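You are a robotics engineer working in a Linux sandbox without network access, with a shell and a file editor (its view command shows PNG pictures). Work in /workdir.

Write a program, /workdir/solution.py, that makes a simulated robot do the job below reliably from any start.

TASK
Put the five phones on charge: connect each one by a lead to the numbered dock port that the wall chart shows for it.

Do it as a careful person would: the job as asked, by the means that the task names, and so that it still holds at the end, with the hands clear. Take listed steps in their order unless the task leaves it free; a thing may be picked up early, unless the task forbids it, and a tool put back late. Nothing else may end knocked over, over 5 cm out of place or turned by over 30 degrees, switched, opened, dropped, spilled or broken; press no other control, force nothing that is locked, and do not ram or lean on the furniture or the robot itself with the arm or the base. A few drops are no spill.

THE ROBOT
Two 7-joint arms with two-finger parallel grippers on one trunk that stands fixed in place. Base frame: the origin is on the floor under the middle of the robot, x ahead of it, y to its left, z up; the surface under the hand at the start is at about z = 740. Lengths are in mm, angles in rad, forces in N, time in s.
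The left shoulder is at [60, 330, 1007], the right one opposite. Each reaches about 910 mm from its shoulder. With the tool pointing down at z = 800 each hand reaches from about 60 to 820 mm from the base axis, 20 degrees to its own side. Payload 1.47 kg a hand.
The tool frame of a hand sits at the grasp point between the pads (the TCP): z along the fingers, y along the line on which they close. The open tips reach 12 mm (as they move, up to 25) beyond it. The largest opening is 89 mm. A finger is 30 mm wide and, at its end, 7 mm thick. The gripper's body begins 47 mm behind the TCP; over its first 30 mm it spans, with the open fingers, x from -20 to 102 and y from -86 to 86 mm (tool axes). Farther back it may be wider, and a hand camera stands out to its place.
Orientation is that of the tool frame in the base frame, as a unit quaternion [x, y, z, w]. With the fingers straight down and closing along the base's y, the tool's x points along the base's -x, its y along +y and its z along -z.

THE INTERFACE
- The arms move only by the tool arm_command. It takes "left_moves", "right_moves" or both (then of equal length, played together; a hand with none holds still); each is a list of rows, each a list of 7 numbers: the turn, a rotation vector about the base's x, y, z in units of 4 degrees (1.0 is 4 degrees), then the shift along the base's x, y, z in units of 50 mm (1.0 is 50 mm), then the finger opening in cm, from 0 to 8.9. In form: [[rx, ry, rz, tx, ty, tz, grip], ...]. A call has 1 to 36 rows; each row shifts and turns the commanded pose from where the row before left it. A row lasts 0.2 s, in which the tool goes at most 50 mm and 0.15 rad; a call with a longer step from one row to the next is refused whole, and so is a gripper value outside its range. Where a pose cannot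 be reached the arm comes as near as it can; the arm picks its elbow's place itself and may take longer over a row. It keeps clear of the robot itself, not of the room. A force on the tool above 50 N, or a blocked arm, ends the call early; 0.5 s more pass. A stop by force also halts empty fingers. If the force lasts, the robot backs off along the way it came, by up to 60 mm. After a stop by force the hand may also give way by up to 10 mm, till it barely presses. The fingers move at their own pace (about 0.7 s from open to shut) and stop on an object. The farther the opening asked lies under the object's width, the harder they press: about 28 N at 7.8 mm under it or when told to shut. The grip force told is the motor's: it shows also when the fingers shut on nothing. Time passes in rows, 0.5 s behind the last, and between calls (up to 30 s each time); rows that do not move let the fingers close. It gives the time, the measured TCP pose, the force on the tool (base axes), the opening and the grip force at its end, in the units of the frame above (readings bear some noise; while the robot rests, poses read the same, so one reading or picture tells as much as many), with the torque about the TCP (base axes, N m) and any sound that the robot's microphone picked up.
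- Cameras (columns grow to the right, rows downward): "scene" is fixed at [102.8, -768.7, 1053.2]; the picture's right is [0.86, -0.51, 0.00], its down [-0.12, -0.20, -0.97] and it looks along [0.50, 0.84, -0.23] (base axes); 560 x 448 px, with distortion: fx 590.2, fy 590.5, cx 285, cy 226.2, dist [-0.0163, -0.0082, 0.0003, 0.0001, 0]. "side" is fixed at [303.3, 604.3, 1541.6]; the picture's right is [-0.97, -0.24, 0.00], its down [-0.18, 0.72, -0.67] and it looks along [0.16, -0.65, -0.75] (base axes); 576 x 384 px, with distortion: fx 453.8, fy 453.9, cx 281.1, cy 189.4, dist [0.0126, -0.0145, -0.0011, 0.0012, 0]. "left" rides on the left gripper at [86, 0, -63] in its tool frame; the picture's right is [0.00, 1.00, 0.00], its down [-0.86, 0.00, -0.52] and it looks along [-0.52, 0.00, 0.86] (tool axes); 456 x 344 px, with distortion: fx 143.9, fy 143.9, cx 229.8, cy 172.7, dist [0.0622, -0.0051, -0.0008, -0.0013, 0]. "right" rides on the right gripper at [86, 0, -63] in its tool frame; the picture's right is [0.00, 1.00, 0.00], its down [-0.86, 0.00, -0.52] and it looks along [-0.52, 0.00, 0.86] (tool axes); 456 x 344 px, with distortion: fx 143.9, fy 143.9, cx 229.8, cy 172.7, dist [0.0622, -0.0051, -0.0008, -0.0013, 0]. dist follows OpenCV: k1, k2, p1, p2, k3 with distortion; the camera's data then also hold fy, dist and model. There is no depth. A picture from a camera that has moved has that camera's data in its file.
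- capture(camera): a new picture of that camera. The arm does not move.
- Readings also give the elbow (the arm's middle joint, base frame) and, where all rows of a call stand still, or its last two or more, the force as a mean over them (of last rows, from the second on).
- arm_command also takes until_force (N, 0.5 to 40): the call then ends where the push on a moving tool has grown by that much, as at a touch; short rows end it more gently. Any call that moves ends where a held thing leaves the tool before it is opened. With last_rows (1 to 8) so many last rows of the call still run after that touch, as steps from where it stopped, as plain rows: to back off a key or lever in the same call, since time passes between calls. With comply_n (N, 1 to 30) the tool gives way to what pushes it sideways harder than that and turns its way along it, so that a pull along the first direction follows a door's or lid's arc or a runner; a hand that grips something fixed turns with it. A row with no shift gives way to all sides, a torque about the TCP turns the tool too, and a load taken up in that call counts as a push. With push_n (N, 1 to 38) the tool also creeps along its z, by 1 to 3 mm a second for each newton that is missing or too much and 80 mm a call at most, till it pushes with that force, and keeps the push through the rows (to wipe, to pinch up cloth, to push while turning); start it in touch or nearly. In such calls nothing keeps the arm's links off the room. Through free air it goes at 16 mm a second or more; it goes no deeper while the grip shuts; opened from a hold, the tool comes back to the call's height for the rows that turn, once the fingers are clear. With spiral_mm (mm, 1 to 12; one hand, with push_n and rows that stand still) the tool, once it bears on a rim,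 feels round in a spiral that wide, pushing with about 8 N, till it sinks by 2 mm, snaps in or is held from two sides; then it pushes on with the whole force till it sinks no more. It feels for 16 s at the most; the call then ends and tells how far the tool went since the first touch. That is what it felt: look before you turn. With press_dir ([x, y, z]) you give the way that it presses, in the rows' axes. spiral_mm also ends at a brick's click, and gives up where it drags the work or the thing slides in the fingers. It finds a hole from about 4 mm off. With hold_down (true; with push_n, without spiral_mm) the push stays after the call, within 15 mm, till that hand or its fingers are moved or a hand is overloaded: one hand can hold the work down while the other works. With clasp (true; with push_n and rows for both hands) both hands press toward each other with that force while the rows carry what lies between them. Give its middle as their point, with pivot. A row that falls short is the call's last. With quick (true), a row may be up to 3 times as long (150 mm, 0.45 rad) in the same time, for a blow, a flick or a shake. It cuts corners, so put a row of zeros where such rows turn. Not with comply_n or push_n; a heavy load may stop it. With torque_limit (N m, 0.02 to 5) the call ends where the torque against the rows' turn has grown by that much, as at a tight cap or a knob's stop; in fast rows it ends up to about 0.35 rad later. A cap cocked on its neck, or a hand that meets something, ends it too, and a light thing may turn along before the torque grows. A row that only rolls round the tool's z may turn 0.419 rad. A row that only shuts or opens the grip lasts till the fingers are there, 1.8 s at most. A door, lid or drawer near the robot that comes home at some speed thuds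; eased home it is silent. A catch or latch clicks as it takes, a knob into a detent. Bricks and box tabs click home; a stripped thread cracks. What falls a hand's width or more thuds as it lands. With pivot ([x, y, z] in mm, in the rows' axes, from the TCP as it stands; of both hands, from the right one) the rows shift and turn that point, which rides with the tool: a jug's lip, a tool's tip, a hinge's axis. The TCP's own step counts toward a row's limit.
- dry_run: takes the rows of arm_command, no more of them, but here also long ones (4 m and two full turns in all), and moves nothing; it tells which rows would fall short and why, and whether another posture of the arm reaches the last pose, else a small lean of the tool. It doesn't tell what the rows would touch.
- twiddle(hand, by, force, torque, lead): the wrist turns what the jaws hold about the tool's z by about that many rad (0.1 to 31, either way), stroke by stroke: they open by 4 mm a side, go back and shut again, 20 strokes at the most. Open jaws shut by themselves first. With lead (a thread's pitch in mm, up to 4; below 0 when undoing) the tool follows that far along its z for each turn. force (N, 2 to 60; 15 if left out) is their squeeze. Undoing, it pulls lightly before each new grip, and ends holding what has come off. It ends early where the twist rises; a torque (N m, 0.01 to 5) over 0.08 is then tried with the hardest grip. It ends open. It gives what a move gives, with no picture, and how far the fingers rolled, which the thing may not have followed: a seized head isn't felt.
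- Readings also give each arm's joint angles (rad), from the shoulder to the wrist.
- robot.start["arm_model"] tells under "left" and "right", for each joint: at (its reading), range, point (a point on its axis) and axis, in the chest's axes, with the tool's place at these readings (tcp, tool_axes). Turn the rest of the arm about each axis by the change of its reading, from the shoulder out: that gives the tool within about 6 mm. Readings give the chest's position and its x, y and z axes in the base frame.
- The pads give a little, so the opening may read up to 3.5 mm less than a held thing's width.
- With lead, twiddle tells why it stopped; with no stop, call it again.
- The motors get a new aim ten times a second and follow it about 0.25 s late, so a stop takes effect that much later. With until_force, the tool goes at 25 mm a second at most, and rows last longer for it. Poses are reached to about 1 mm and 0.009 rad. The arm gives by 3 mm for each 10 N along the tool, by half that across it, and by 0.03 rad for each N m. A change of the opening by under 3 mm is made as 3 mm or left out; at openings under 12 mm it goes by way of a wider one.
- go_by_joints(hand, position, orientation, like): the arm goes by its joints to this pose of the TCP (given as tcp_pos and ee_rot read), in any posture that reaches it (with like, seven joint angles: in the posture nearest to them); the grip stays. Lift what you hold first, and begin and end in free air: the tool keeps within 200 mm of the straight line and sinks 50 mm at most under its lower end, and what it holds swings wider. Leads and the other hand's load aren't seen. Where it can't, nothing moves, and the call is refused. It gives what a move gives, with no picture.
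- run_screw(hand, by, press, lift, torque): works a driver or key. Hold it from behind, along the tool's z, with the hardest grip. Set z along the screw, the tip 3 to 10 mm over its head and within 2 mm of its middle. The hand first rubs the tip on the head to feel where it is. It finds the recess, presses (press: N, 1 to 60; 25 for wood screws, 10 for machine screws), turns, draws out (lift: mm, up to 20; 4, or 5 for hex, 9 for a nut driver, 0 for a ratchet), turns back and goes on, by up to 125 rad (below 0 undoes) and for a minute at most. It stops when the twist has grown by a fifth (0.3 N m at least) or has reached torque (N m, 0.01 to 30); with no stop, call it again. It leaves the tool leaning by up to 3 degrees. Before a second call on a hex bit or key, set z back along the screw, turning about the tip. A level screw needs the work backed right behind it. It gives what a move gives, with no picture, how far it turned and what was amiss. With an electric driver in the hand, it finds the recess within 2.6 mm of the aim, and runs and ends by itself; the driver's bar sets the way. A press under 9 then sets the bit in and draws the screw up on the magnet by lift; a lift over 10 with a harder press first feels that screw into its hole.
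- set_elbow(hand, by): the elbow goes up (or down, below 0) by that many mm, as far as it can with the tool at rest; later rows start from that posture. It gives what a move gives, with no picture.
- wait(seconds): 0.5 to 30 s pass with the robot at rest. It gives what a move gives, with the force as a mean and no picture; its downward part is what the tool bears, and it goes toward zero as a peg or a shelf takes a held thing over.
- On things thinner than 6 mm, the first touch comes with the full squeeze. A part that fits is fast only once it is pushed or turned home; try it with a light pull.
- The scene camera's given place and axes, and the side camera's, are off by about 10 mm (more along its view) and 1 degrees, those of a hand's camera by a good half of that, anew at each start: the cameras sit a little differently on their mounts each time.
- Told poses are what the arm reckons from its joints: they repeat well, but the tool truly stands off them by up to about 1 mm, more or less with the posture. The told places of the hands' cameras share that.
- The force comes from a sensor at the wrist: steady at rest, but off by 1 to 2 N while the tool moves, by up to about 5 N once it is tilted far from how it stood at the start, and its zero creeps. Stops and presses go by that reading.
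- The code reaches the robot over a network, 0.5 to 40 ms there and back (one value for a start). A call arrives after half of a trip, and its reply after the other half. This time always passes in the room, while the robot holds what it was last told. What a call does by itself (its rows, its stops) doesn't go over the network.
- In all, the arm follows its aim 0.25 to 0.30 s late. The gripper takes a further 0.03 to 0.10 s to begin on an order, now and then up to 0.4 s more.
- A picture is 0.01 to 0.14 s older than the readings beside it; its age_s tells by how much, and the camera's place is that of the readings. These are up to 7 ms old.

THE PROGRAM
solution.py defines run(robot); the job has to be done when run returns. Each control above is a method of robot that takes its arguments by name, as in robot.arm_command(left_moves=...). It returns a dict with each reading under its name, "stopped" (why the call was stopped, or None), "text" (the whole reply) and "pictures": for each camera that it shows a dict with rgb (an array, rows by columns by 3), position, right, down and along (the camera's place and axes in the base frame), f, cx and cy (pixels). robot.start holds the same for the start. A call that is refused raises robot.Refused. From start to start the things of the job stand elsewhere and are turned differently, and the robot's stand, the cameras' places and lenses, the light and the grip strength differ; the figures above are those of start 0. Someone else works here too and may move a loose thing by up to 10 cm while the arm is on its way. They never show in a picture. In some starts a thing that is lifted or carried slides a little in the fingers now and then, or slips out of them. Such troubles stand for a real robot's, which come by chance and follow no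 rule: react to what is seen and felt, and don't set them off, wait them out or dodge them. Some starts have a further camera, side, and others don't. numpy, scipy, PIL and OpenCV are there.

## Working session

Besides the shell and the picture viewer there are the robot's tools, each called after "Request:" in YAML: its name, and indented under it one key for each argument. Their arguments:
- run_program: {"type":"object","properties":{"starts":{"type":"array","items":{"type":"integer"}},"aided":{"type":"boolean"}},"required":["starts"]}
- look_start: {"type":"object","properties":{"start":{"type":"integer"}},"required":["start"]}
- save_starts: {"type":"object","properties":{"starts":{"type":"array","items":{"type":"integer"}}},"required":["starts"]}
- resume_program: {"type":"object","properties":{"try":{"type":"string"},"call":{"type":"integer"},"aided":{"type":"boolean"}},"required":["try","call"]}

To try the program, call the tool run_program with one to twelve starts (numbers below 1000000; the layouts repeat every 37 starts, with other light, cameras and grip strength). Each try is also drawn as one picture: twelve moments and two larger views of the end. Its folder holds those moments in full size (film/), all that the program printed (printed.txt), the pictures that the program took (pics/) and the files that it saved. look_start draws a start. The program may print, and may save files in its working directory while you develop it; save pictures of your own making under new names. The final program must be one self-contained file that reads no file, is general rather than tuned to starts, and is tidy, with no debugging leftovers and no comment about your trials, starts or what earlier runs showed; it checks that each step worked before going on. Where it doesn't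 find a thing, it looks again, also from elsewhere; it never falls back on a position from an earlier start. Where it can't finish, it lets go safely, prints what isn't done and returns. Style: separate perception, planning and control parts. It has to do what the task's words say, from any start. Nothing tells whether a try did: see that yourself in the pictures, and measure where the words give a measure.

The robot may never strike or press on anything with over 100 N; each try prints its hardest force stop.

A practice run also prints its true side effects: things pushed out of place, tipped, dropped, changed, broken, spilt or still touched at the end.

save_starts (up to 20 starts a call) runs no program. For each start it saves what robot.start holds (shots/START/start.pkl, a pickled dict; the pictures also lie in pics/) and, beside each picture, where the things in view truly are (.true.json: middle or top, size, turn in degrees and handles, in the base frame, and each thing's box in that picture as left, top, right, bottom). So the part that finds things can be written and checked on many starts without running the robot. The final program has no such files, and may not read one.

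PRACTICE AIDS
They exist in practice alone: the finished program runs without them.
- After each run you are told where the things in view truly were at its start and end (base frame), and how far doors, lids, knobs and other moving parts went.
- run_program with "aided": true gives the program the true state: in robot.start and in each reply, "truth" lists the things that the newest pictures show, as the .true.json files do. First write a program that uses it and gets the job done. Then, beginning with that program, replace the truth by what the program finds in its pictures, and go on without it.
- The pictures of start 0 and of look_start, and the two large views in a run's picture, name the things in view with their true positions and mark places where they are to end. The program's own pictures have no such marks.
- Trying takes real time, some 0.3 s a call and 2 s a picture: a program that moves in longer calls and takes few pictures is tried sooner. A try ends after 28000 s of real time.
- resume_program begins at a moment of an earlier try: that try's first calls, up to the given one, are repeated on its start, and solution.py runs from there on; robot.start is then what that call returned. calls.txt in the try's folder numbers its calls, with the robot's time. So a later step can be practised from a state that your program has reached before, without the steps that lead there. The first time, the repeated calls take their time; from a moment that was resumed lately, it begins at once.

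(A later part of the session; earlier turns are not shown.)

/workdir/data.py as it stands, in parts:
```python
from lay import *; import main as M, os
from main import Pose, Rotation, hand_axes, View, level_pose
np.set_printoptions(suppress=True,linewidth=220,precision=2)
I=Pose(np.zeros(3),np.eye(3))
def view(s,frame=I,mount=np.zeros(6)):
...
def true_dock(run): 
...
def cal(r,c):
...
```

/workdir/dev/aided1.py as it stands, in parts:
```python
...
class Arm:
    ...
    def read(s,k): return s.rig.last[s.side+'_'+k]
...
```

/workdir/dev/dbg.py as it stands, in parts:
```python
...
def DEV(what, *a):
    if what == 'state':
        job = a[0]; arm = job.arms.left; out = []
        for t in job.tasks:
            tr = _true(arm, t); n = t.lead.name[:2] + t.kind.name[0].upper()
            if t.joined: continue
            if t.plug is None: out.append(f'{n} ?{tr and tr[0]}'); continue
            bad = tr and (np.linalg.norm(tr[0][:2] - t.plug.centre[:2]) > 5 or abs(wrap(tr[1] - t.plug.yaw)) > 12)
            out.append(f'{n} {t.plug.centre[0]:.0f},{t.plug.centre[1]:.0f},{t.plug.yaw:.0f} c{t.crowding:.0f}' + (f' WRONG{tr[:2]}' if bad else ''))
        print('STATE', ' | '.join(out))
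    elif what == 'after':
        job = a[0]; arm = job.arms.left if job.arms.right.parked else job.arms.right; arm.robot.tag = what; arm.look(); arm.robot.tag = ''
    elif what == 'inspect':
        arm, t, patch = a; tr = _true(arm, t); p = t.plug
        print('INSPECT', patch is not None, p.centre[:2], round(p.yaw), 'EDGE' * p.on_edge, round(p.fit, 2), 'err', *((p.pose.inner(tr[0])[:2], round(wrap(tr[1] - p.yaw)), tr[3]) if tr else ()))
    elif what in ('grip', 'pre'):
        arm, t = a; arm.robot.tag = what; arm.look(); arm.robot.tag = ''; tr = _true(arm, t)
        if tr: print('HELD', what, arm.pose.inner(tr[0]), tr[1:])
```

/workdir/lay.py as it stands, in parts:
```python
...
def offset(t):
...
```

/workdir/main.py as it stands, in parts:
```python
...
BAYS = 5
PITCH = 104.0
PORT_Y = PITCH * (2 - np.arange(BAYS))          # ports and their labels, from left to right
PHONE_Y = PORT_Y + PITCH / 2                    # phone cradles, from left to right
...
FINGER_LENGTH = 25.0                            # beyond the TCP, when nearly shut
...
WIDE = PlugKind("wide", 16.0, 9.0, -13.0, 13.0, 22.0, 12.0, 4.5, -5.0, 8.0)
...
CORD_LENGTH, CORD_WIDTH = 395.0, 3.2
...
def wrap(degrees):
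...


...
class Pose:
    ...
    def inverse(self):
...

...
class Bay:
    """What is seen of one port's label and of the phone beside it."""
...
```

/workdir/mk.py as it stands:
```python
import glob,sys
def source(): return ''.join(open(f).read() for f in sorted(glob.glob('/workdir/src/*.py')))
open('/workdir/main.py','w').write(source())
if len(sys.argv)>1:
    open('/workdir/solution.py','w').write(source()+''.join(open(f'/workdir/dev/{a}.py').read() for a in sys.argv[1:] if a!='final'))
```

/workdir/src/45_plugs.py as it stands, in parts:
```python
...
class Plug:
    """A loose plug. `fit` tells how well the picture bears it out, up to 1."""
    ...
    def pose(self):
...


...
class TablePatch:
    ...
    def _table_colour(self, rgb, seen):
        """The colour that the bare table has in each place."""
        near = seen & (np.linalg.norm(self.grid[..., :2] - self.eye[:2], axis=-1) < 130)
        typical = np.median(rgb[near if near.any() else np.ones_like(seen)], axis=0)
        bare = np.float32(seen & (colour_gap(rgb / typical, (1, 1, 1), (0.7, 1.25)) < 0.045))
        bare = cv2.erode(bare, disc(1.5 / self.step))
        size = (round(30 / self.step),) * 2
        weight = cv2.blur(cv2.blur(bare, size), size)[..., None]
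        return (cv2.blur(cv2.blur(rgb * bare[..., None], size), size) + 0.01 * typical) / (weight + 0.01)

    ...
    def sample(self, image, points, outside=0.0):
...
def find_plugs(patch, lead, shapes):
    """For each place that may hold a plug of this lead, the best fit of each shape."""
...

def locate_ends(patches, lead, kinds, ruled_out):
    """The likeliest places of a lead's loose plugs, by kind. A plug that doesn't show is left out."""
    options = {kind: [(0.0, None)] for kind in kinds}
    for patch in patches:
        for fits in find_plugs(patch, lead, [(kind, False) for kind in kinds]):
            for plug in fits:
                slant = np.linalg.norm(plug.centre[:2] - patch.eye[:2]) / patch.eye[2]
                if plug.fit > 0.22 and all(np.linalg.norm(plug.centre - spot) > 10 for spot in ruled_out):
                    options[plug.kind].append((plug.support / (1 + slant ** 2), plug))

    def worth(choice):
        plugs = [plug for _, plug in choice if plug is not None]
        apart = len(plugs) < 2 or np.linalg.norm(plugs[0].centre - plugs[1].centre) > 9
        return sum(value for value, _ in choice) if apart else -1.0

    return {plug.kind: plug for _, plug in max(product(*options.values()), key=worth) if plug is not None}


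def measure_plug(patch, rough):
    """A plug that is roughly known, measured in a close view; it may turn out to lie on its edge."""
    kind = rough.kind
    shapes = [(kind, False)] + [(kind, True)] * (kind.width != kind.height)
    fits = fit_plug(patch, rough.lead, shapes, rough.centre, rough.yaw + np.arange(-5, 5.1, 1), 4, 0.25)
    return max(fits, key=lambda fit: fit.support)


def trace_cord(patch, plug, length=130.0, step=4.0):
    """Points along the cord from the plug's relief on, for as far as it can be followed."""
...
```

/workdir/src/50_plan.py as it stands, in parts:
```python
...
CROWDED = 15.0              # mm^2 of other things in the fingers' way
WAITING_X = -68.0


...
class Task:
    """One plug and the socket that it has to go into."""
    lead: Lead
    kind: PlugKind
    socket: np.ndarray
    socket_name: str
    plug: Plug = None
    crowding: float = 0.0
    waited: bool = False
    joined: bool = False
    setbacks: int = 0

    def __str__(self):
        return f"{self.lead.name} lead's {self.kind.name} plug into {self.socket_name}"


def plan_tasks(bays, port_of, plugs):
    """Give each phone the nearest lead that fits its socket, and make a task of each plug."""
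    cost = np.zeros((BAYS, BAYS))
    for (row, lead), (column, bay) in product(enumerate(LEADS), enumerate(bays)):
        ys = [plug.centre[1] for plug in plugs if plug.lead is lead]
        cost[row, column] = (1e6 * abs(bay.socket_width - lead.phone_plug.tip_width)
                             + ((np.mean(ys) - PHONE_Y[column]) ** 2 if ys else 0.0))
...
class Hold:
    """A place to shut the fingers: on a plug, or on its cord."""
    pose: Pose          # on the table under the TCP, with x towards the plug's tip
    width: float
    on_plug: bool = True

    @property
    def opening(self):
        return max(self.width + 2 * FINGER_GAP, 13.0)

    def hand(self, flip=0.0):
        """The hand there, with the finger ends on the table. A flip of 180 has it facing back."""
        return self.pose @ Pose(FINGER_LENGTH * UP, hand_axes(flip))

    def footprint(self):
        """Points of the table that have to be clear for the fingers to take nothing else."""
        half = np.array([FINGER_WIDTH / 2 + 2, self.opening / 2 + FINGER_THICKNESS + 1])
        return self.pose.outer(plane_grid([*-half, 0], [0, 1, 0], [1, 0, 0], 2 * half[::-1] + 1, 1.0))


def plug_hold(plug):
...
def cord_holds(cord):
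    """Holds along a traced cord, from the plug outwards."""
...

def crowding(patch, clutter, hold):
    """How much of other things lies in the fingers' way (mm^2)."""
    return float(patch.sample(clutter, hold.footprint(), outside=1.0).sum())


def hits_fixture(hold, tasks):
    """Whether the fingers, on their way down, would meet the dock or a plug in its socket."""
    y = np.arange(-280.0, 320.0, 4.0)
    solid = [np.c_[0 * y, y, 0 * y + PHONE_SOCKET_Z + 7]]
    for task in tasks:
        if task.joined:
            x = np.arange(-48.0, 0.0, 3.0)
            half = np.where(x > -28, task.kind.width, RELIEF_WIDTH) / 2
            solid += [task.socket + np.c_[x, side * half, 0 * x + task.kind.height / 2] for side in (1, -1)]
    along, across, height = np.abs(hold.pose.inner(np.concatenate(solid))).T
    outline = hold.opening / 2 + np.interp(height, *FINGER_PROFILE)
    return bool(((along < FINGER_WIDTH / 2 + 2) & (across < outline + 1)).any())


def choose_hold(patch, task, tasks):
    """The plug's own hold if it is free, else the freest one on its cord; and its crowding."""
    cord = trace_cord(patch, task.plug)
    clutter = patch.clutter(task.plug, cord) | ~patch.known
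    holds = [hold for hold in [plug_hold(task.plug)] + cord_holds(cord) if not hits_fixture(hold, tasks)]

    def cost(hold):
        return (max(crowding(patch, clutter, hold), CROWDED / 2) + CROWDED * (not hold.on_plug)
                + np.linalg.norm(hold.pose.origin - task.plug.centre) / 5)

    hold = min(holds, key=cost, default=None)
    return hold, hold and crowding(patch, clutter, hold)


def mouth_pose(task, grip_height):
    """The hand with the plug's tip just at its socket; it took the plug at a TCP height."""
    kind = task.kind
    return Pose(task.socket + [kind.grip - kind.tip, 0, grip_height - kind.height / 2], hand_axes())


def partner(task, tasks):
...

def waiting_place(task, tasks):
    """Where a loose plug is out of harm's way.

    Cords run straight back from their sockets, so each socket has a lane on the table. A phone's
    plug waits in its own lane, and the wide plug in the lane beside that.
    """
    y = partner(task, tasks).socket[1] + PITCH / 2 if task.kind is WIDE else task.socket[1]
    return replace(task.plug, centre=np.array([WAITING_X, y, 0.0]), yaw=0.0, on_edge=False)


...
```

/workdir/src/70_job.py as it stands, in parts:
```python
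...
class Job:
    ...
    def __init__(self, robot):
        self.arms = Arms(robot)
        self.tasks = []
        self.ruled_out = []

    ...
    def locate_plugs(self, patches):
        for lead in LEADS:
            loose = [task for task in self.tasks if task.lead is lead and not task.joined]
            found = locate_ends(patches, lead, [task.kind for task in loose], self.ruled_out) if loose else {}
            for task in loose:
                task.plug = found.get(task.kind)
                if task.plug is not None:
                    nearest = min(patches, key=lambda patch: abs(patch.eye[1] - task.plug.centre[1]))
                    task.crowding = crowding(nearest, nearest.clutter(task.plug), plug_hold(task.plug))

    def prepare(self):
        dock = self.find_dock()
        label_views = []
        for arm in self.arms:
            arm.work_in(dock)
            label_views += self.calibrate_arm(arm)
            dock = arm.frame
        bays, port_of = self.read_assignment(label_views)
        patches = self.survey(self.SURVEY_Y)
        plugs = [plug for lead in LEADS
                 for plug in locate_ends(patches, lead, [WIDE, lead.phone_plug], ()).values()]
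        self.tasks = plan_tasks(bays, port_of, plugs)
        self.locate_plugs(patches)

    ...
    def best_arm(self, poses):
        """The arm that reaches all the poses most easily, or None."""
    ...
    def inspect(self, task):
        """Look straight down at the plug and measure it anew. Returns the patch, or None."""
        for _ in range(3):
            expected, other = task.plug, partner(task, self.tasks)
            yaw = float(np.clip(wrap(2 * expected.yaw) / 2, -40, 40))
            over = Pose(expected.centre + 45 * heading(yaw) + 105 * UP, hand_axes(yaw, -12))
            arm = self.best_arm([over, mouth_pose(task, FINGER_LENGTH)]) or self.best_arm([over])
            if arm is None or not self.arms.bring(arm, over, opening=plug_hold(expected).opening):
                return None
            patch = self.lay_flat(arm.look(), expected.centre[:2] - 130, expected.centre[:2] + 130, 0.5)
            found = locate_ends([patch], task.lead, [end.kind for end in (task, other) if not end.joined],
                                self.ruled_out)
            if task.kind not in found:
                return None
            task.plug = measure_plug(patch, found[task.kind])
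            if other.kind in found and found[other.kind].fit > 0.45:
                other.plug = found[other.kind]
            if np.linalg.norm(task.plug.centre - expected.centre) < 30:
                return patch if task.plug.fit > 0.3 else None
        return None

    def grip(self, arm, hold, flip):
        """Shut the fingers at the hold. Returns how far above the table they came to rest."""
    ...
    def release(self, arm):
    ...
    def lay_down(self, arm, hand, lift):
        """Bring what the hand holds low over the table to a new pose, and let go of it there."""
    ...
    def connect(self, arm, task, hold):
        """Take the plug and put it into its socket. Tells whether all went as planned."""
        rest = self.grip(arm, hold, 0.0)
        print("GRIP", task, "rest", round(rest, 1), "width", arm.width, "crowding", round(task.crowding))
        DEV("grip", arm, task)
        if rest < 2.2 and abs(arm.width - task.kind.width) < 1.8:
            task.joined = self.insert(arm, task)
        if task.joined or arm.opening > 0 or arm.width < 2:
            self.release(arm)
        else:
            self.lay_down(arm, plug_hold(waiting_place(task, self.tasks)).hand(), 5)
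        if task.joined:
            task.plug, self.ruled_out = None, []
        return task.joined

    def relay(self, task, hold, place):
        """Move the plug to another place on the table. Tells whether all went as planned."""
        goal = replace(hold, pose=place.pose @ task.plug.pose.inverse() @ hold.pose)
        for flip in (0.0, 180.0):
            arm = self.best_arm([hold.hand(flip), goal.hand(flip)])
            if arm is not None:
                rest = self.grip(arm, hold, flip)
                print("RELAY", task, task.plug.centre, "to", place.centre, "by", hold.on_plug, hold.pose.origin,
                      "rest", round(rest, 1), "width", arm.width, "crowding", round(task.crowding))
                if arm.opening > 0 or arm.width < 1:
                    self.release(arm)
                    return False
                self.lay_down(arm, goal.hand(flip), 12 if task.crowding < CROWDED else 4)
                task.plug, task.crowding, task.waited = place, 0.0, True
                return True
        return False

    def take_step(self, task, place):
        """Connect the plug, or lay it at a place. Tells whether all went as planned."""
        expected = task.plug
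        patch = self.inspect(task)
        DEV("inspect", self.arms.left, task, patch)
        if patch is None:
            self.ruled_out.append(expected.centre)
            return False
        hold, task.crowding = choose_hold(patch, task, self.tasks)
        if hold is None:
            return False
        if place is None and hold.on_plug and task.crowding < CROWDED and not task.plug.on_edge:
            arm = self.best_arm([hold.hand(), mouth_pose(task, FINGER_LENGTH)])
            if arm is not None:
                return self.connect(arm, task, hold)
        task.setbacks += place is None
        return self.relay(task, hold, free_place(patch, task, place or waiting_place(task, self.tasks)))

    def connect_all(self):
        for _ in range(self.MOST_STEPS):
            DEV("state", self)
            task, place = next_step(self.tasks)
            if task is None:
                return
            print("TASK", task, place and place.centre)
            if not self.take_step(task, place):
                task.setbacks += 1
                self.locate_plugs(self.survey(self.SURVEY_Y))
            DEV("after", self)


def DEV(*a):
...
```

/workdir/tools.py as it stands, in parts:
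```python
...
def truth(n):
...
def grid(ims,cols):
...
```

View /workdir/tmp/b.png

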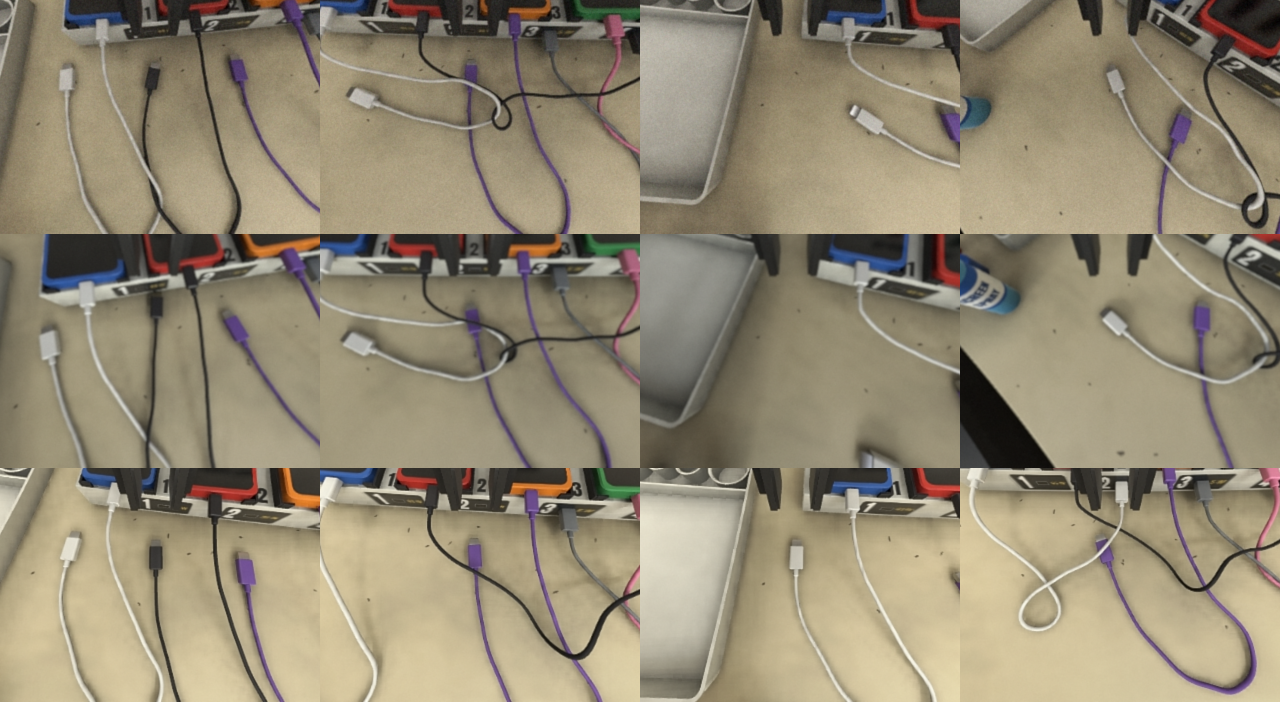

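View /workdir/tmp/a.png

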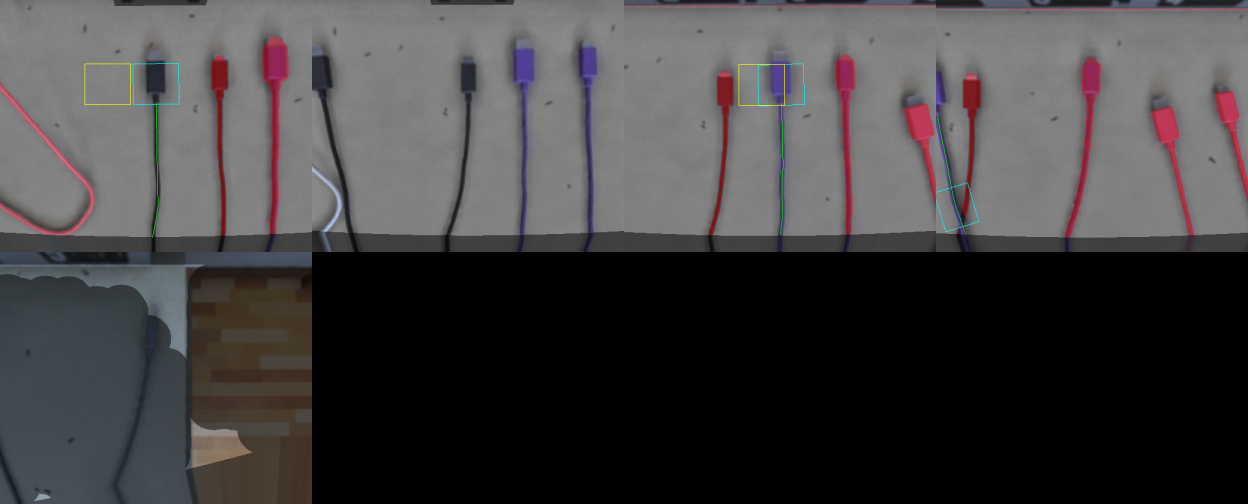

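```bash
cd /workdir; python - <<'E'
p='/workdir/src/45_plugs.py'; s=open(p).read()
s=s.replace('''        near = seen & (np.linalg.norm(self.grid[..., :2] - self.eye[:2], axis=-1) < 130)
''','''        near = (seen & (np.linalg.norm(self.grid[..., :2] - self.eye[:2], axis=-1) < 150)
                & (np.abs(self.grid[..., 1] - PHONE_Y.mean()) < (BAYS + 1) * PITCH / 2) & (self.grid[..., 0] > -250))
''')
a=s.index('def locate_ends'); b=s.index('def measure_plug')
s=s[:a]+'''def locate_ends(patches, lead, expected, doubted=()):
    """The likeliest places of a lead's loose plugs, by kind. A plug that doesn't show is left out.

    `expected` maps each kind to the plug as last known, or to None. Places in `doubted` count less.
    """
    options = {kind: [(0.0, None)] for kind in expected}
    for patch in patches:
        for fits in find_plugs(patch, lead, [(kind, False) for kind in expected]):
            for plug in fits:
                slant = np.linalg.norm(plug.centre[:2] - patch.eye[:2]) / patch.eye[2]
                before = expected[plug.kind]
                moved = 0.0 if before is None else np.linalg.norm(plug.centre - before.centre)
                doubts = sum(np.linalg.norm(plug.centre - place) < 10 for place in doubted)
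                value = plug.support / (1 + slant ** 2) * np.interp(moved, [10, 60], [1, 0.7]) * 0.5 ** doubts
                if plug.fit > 0.22:
                    options[plug.kind].append((value, plug))

    def worth(choice):
        plugs = [plug for _, plug in choice if plug is not None]
        apart = len(plugs) < 2 or np.linalg.norm(plugs[0].centre - plugs[1].centre) > 9
        return sum(value for value, _ in choice) if apart else -1.0

    return {plug.kind: plug for _, plug in max(product(*options.values()), key=worth) if plug is not None}


'''+s[b:]
open(p,'w').write(s)

p='/workdir/src/50_plan.py'; s=open(p).read()
a=s.index('def waiting_place')
s=s[:a]+'''def laid_at(plug, y):
    """The plug lying in the lane at y, facing the dock."""
    return replace(plug, centre=np.array([WAITING_X, y, 0.0]), yaw=0.0, on_edge=False)


def free_place(patch, plug, wish):
    """The place nearest to the wished one where the fingers will find the plug free."""
    clutter = patch.clutter(plug, trace_cord(patch, plug))
    room = cv2.distanceTransform(np.uint8(~clutter), cv2.DIST_L2, 5) * patch.step

    def cost(place):
        clear = patch.sample(room, plug_hold(place).footprint()[::3, ::3], outside=10.0)
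        return (np.linalg.norm((place.centre - wish.centre) * [0.6, 1, 0]) / 10
                + np.interp(clear.min(), [0, 10], [7, 0]) + 15 * np.interp(clear, [0, 6], [1, 0]).mean())

    return min((replace(wish, centre=wish.centre + [dx, dy, 0])
                for dx, dy in product(range(-90, 11, 10), range(-64, 65, 4))), key=cost)


def cord_legs(end, other_end):
    """Points of the two legs of a cord between two plugs, which lies roughly as a V behind them."""
    rears = np.array([end[:2], other_end[:2]]) - [35, 0]
    depth = np.sqrt(max((CORD_LENGTH / 2 - 22) ** 2 - (np.linalg.norm(rears[0] - rears[1]) / 2) ** 2, 0.0))
    apex = rears.mean(axis=0) - [depth, 0]
    return [np.r_[np.linspace(rear + [45, 0], rear, 6), np.linspace(rear, apex, 25)] for rear in rears]


def passes(cord, plug, gap):
    return np.linalg.norm(cord - plug_hold(plug).pose.origin[:2], axis=1).min() < gap


def covered_by(task, end, tasks):
    """The loose plugs that the task's cord will run over when its plug is at `end`."""
    other = partner(task, tasks)
    leg, far_leg = cord_legs(end, end if other.whereabouts is None else other.whereabouts)
    gap = 28.0 if task.kind is WIDE else 38.0     # a cord from a phone hangs high and needs more room
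    return [loose for loose in tasks if loose is not task and loose.plug is not None
            and (passes(leg, loose.plug, gap) or other.joined and passes(far_leg, loose.plug, 28.0))]


def crosses_loose_end(task, y, tasks):
    """Whether the plug would change sides with the lead's other plug, and so throw that about."""
    other = partner(task, tasks).plug
    return other is not None and (y - other.centre[1]) * (task.plug.centre[1] - other.centre[1]) < 0


def step_aside(task, pending, tasks):
    """The nearest place where a plug is clear of other cords and of those of the pending tasks."""
    cords = []
    for other in tasks:
        end = other.seated_place if other in pending else other.whereabouts
        far_end = partner(other, tasks).whereabouts
        if other is not task and end is not None:
            cords.append(cord_legs(end, end if far_end is None else far_end)[0])

    def cost(place):
        y = place.centre[1]
        return (abs(y - task.plug.centre[1]) / 100 + 1.5 * crosses_loose_end(task, y, tasks)
                + 2.0 * len(covered_by(task, place.centre, tasks))
                + 4.0 * sum(passes(cord, place, 28.0) for cord in cords))

    lanes = [PHONE_Y[0] + PITCH / 2, *PORT_Y, task.socket[1]]
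    place = min((laid_at(task.plug, y) for y in lanes), key=cost)
    return place if cost(place) < 4.0 and np.linalg.norm(place.centre - task.plug.centre) > 12 else None


def make_way(task, pending, tasks):
    """The first step towards connecting a task's plug without burying another, or None."""
    in_way = covered_by(task, task.seated_place, tasks)
    if not in_way:
        return task, None
    if len(pending) == 2:
        return None
    for other in in_way:
        if other in pending or other.setbacks > PATIENCE:
            continue
        ready = other.kind is not WIDE or not crosses_loose_end(other, other.socket[1], tasks)
        step = make_way(other, pending + [task], tasks) if ready else None
        if step is not None:
            return step
        place = step_aside(other, pending + [task], tasks)
        if place is not None and other.shifts <= PATIENCE:
            return other, place
    return None


def next_step(tasks):
    """The next task, and the place to lay its plug at (None if it is to go into its socket).

    Cords run back from their sockets in lanes and would bury the loose plugs there, so those are
    connected or moved aside first. The phones' plugs have the first turn, from left to right.
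    """
    queue = sorted((task for task in tasks if task.plug is not None),
                   key=lambda task: (task.setbacks // (PATIENCE + 1), task.kind is WIDE, -task.socket[1]))
    return (make_way(queue[0], [], tasks) or (queue[0], None)) if queue else (None, None)
'''
s=s.replace("WAITING_X = -68.0\n","WAITING_X = -72.0           # how far before the dock a plug is laid down\nPATIENCE = 2                # setbacks after which other plugs get their turn\n")
s=s.replace("    crowding: float = 0.0\n    waited: bool = False\n    joined: bool = False\n    setbacks: int = 0\n",'''    joined: bool = False
    shifts: int = 0
    setbacks: int = 0

    @property
    def seated_place(self):
        """Where the plug's middle is when it is home."""
        return self.socket + [self.kind.travel - self.kind.tip, 0, 0]

    @property
    def whereabouts(self):
        return self.seated_place if self.joined else self.plug and self.plug.centre
''')
open(p,'w').write(s)

p='/workdir/src/70_job.py'; s=open(p).read()
s=s.replace('''            found = locate_ends(patches, lead, [task.kind for task in loose], self.ruled_out) if loose else {}
            for task in loose:
                task.plug = found.get(task.kind)
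                if task.plug is not None:
                    nearest = min(patches, key=lambda patch: abs(patch.eye[1] - task.plug.centre[1]))
                    task.crowding = crowding(nearest, nearest.clutter(task.plug), plug_hold(task.plug))
''','''            found = locate_ends(patches, lead, {task.kind: task.plug for task in loose}, self.doubted)
            for task in loose:
                task.plug = found.get(task.kind)
''')
s=s.replace("locate_ends(patches, lead, [WIDE, lead.phone_plug], ())","locate_ends(patches, lead, {WIDE: None, lead.phone_plug: None})")
s=s.replace('''locate_ends([patch], task.lead, [end.kind for end in (task, other) if not end.joined],
                                self.ruled_out)''','''locate_ends([patch], task.lead, {end.kind: end.plug for end in (task, other) if not end.joined},
                                self.doubted)''')
s=s.replace("self.ruled_out","self.doubted")
s=s.replace("self.lay_down(arm, plug_hold(waiting_place(task, self.tasks)).hand(), 5)","self.lay_down(arm, plug_hold(laid_at(task.plug, task.socket[1])).hand(), 5)")
a=s.index('    def relay'); b=s.index('    def connect_all')
s=s[:a]+'''    def relay(self, task, hold, place):
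        """Move the plug to another place on the table. Tells whether all went as planned."""
        goal = replace(hold, pose=place.pose @ task.plug.pose.inverse() @ hold.pose)
        low, high = sorted((task.plug.centre[1], place.centre[1]))
        lift = max([12.0] + [other.socket[2] + 8 for other in self.tasks
                             if other.joined and low + 20 < other.socket[1] < high - 20])
        for flip in (0.0, 180.0):
            arm = self.best_arm([hold.hand(flip), goal.hand(flip)])
            if arm is not None:
                rest = self.grip(arm, hold, flip)
                print("RELAY", "to", place.centre, "" if hold.on_plug else f"CORD {hold.pose.origin}",
                      "rest", round(rest, 1), "width", arm.width, "crowding", round(hold.crowding))
                if arm.opening > 0 or arm.width < 1:
                    self.release(arm)
                    return False
                self.lay_down(arm, goal.hand(flip), lift if hold.on_plug and hold.crowding < CROWDED else 5.0)
                task.plug = place
                return True
        return False

    def take_step(self, task, place):
        """Connect the plug, or lay it at a place. Tells whether all went as planned."""
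        expected = task.plug
        patch = self.inspect(task)
        DEV("inspect", self.arms.left, task, patch)
        if patch is None:
            self.doubted.append(expected.centre)
            return False
        hold = choose_hold(patch, task, self.tasks)
        if hold is None:
            return False
        clean = hold.on_plug and hold.crowding < CROWDED
        if place is None and clean and not task.plug.on_edge:
            arm = self.best_arm([hold.hand(), mouth_pose(task, FINGER_LENGTH)])
            if arm is not None:
                return self.connect(arm, task, hold)
        if place is not None and clean:
            task.shifts += 1
        else:
            task.setbacks += 1
            towards = task.socket[1] if place is None else place.centre[1]
            place = laid_at(task.plug, task.plug.centre[1] + np.clip(towards - task.plug.centre[1], -20, 20))
        return self.relay(task, hold, free_place(patch, task.plug, place))

'''+s[b:]
s=s.replace('round(task.crowding))\n        DEV("grip"','round(hold.crowding))\n        DEV("grip"')
s=s.replace('''            DEV("after", self)\n''','')
open(p,'w').write(s)

p='/workdir/src/50_plan.py'; s=open(p).read()
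s=s.replace("    on_plug: bool = True\n","    on_plug: bool = True\n    crowding: float = 0.0       # how much of other things lies in the fingers' way (mm^2)\n")
a=s.index('def crowding'); b=s.index('def hits_fixture')
s=s[:a]+s[b:]
a=s.index('def choose_hold'); b=s.index('def mouth_pose')
s=s[:a]+'''def choose_hold(patch, task, tasks):
    """The plug's own hold if it is free, else the freest one on its cord, or None."""
    cord = trace_cord(patch, task.plug)
    clutter = patch.clutter(task.plug, cord) | ~patch.known
    holds = [replace(hold, crowding=float(patch.sample(clutter, hold.footprint(), outside=1.0).sum()))
             for hold in [plug_hold(task.plug)] + cord_holds(cord) if not hits_fixture(hold, tasks)]

    def cost(hold):
        return (max(hold.crowding, CROWDED / 2) + CROWDED * (not hold.on_plug)
                + np.linalg.norm(hold.pose.origin - task.plug.centre) / 5)

    return min(holds, key=cost, default=None)


'''+s[b:]
open(p,'w').write(s)
p='/workdir/dev/dbg.py'; s=open(p).read()
s=s.replace(" c{t.crowding:.0f}","")
s=s.replace("elif what in ('grip', 'pre'):","elif what in ('pre',):")
open(p,'w').write(s)
E
python mk.py dbg wrap; cat > t_plan.py <<'E'
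from data import *
bays=[M.Bay(None,0,w) for w in (9,9.2,9.7,8.7,4.1)]
for n in range(37):
    t=truth(n); o=offset(t); D=np.array([498+o[0],-11+o[1]]); plugs=[]
    for l in M.LEADS:
        for k in (M.WIDE,l.phone_plug):
            p=t[f'{k.name} {l.name} plug']; y=M.wrap(p['yaw']+90)
            plugs.append(M.Plug(l,k,np.r_[np.array(p['centre'][:2])-D,0],y if abs(y)<90 else M.wrap(y+180)))
    T=M.plan_tasks(bays,[1,3,0,4,2],plugs)
    for x in T: x.plug=[p for p in plugs if p.lead is x.lead and p.kind is x.kind][0]
    out=[]
    for i in range(30):
        x,pl=M.next_step(T)
        if x is None: break
        nm=lambda x:x.lead.name[:2]+x.kind.name[0].upper()
        cov=M.covered_by(x,x.seated_place if pl is None else pl.centre,T)
        out.append((nm(x) if pl is None else nm(x).lower()+f'{pl.centre[1]:.0f}')+''.join('!'+nm(c) for c in cov))
        if pl is None: x.joined=True; x.plug=None
        else: x.plug=pl; x.shifts+=1
    print(n,len(out),*out)
E
python t_plan.py
```

```text
0 16 whw312 whS blw208 blS blw104 puW pis-208!grR piw0!puS puS!blW piS piw-104 grW grR!piW piW blW whW
1 16 whw312 whS blw208 blS blw104 puW piw0!puS blW puS piS grw-208 grR whW piw312 grW piW
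2 15 whw312 whS blw208 blS blw0 puW puS piw104 piS!blW blw-104!piW grW piW blW grR whW
3 15 whw312 whS blw208 blS blw104 puW piw0!puS puS!blW piS piw-104 grW grR!piW piW blW whW
4 15 whw312 whS blw208 blS blw104 puW piw0!puS puS!blW piS piw-104 grW grR!piW piW blW whW
5 15 whw312 whS blw208 blS blw104 puW piw0!puS piS blW puS grR whW piw312 grW piW
6 16 whw312 whS blw208 blS blw104 puW piw0!puS blW puS piS grw-208!grR grR whW piw312 grW piW
7 15 whw312 whS blw208 blS blw104 puW puS!blW piw0 piS piw-104 grW piW grR blW whW
8 16 whw312 whS blw208 blS blw104 puW piw0!puS blW puS piS grw-208!grR grR whW piw312 grW piW
9 16 whw312 whS blw208 blS blw104 puW piw0!puS blW puS piS grw-208!grR grR whW piw312 grW piW
10 12 whS blw312 whw208 blS!whW whW puW puS piS grW grR piW blW
11 15 whw312 whS blw208 blS blw104 puW piw0!puS puS!blW piS grR blW whW piw312 grW piW
12 16 whw312 whS blw208 blS blw104 puW piw0!puS piS blW puS grw-208!grR grR whW piw312 grW piW
13 15 whS blw208 blS blw104 puW piw0!puS blW puS piS grw-208!grR grR whW piw312 grW piW
14 13 whw312 whS blS blw104 puW puS!blW piS piw-104 grW piW grR blW whW
15 16 whw312 whS blw208 blS blw104 puW piw0!puS piS blW puS grw-208 grR whW piw312 grW piW
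16 15 whw312 whS blw208 blS blw104 puW piw0!puS puS!blW piS piw-104 grW piW grR blW whW
17 15 whw312 whS blw208 blS blw0 puW puS piw104 piS!blW blw-104!piW grW piW blW grR whW
18 16 whw312 whS blw208 blS blw104 puW piw0!puS blW puS piS grw-208!grR grR whW piw312 grW piW
19 15 whS blw208 blS blw104 puW piw0!puS blW puS piS grw-208!grR grR whW piw312 grW piW
20 15 whw312 whS blw208 blS blw104 puW piw0!puS puS!blW piS piw-104 grW piW grR blW whW
21 14 whS whw208 blw312 blS!whW whW puW puS piw0 piS piw-104 grW piW grR blW
22 15 whw312 whS blw208 blS blw104!puW puW piw0!puS blW puS piS grR!grW whW piw-208 grW piW
23 16 whw312 whS blw208 blS blw104 puW piw0!puS blW puS piS grw-208!grR grR whW piw312 grW piW
24 14 whS blw208 blS puw104!piW piw-104 piS puS grW grR!piW puW blw104 piW blW whW
25 14 whS blw208 blS blw104 puW puS!blW piw0 piS piw-104 grW grR!piW piW blW whW
26 15 whw312 whS puS blW pis-208 piw0!blS puw104 blS!puW piS grR puW whW piw312 grW piW
27 15 whw312 whS blw208 blS blw104 puW piw0!puS blW puS piS grR!grW whW piw312 grW piW
28 16 whw312 whS blw208 blS blw104 puW piw0!puS piS blW puS grw-208!grR grR whW piw312 grW piW
29 16 whw312 whS blw208 blS blw104 puW piw0!puS blW puS piS grw-208!grR grR whW piw312 grW piW
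30 15 whw312 whS blw208 blS blw104 puW piw0!puS blW puS piS grR!grW whW piw312 grW piW
31 14 whw312 whS blw208 blS blw104 puW piS piw0!puS blW puS grR!grW whW piW grW
32 14 whS blw208 blS blw104 puW piw0!puS puS!blW piS piw-104 grW piW grR blW whW
33 16 whw312 whS blw208 blS blw104 puW piw0!puS blW puS piS grw-208 grR whW piw312 grW piW
34 16 whw312 whS blw208 blS blw104 puW piS piw0!puS blW puS grw-208!grR grR whW piw312 grW piW
35 15 whw312 whS blw208 blS blw104 puW piw0!puS puS!blW piS piw-104 grW piW grR blW whW
36 16 whw312 whS blw208 blS blw104 puW piw0!puS blW puS piS grw-208!grR grR whW piw312 grW piW
```

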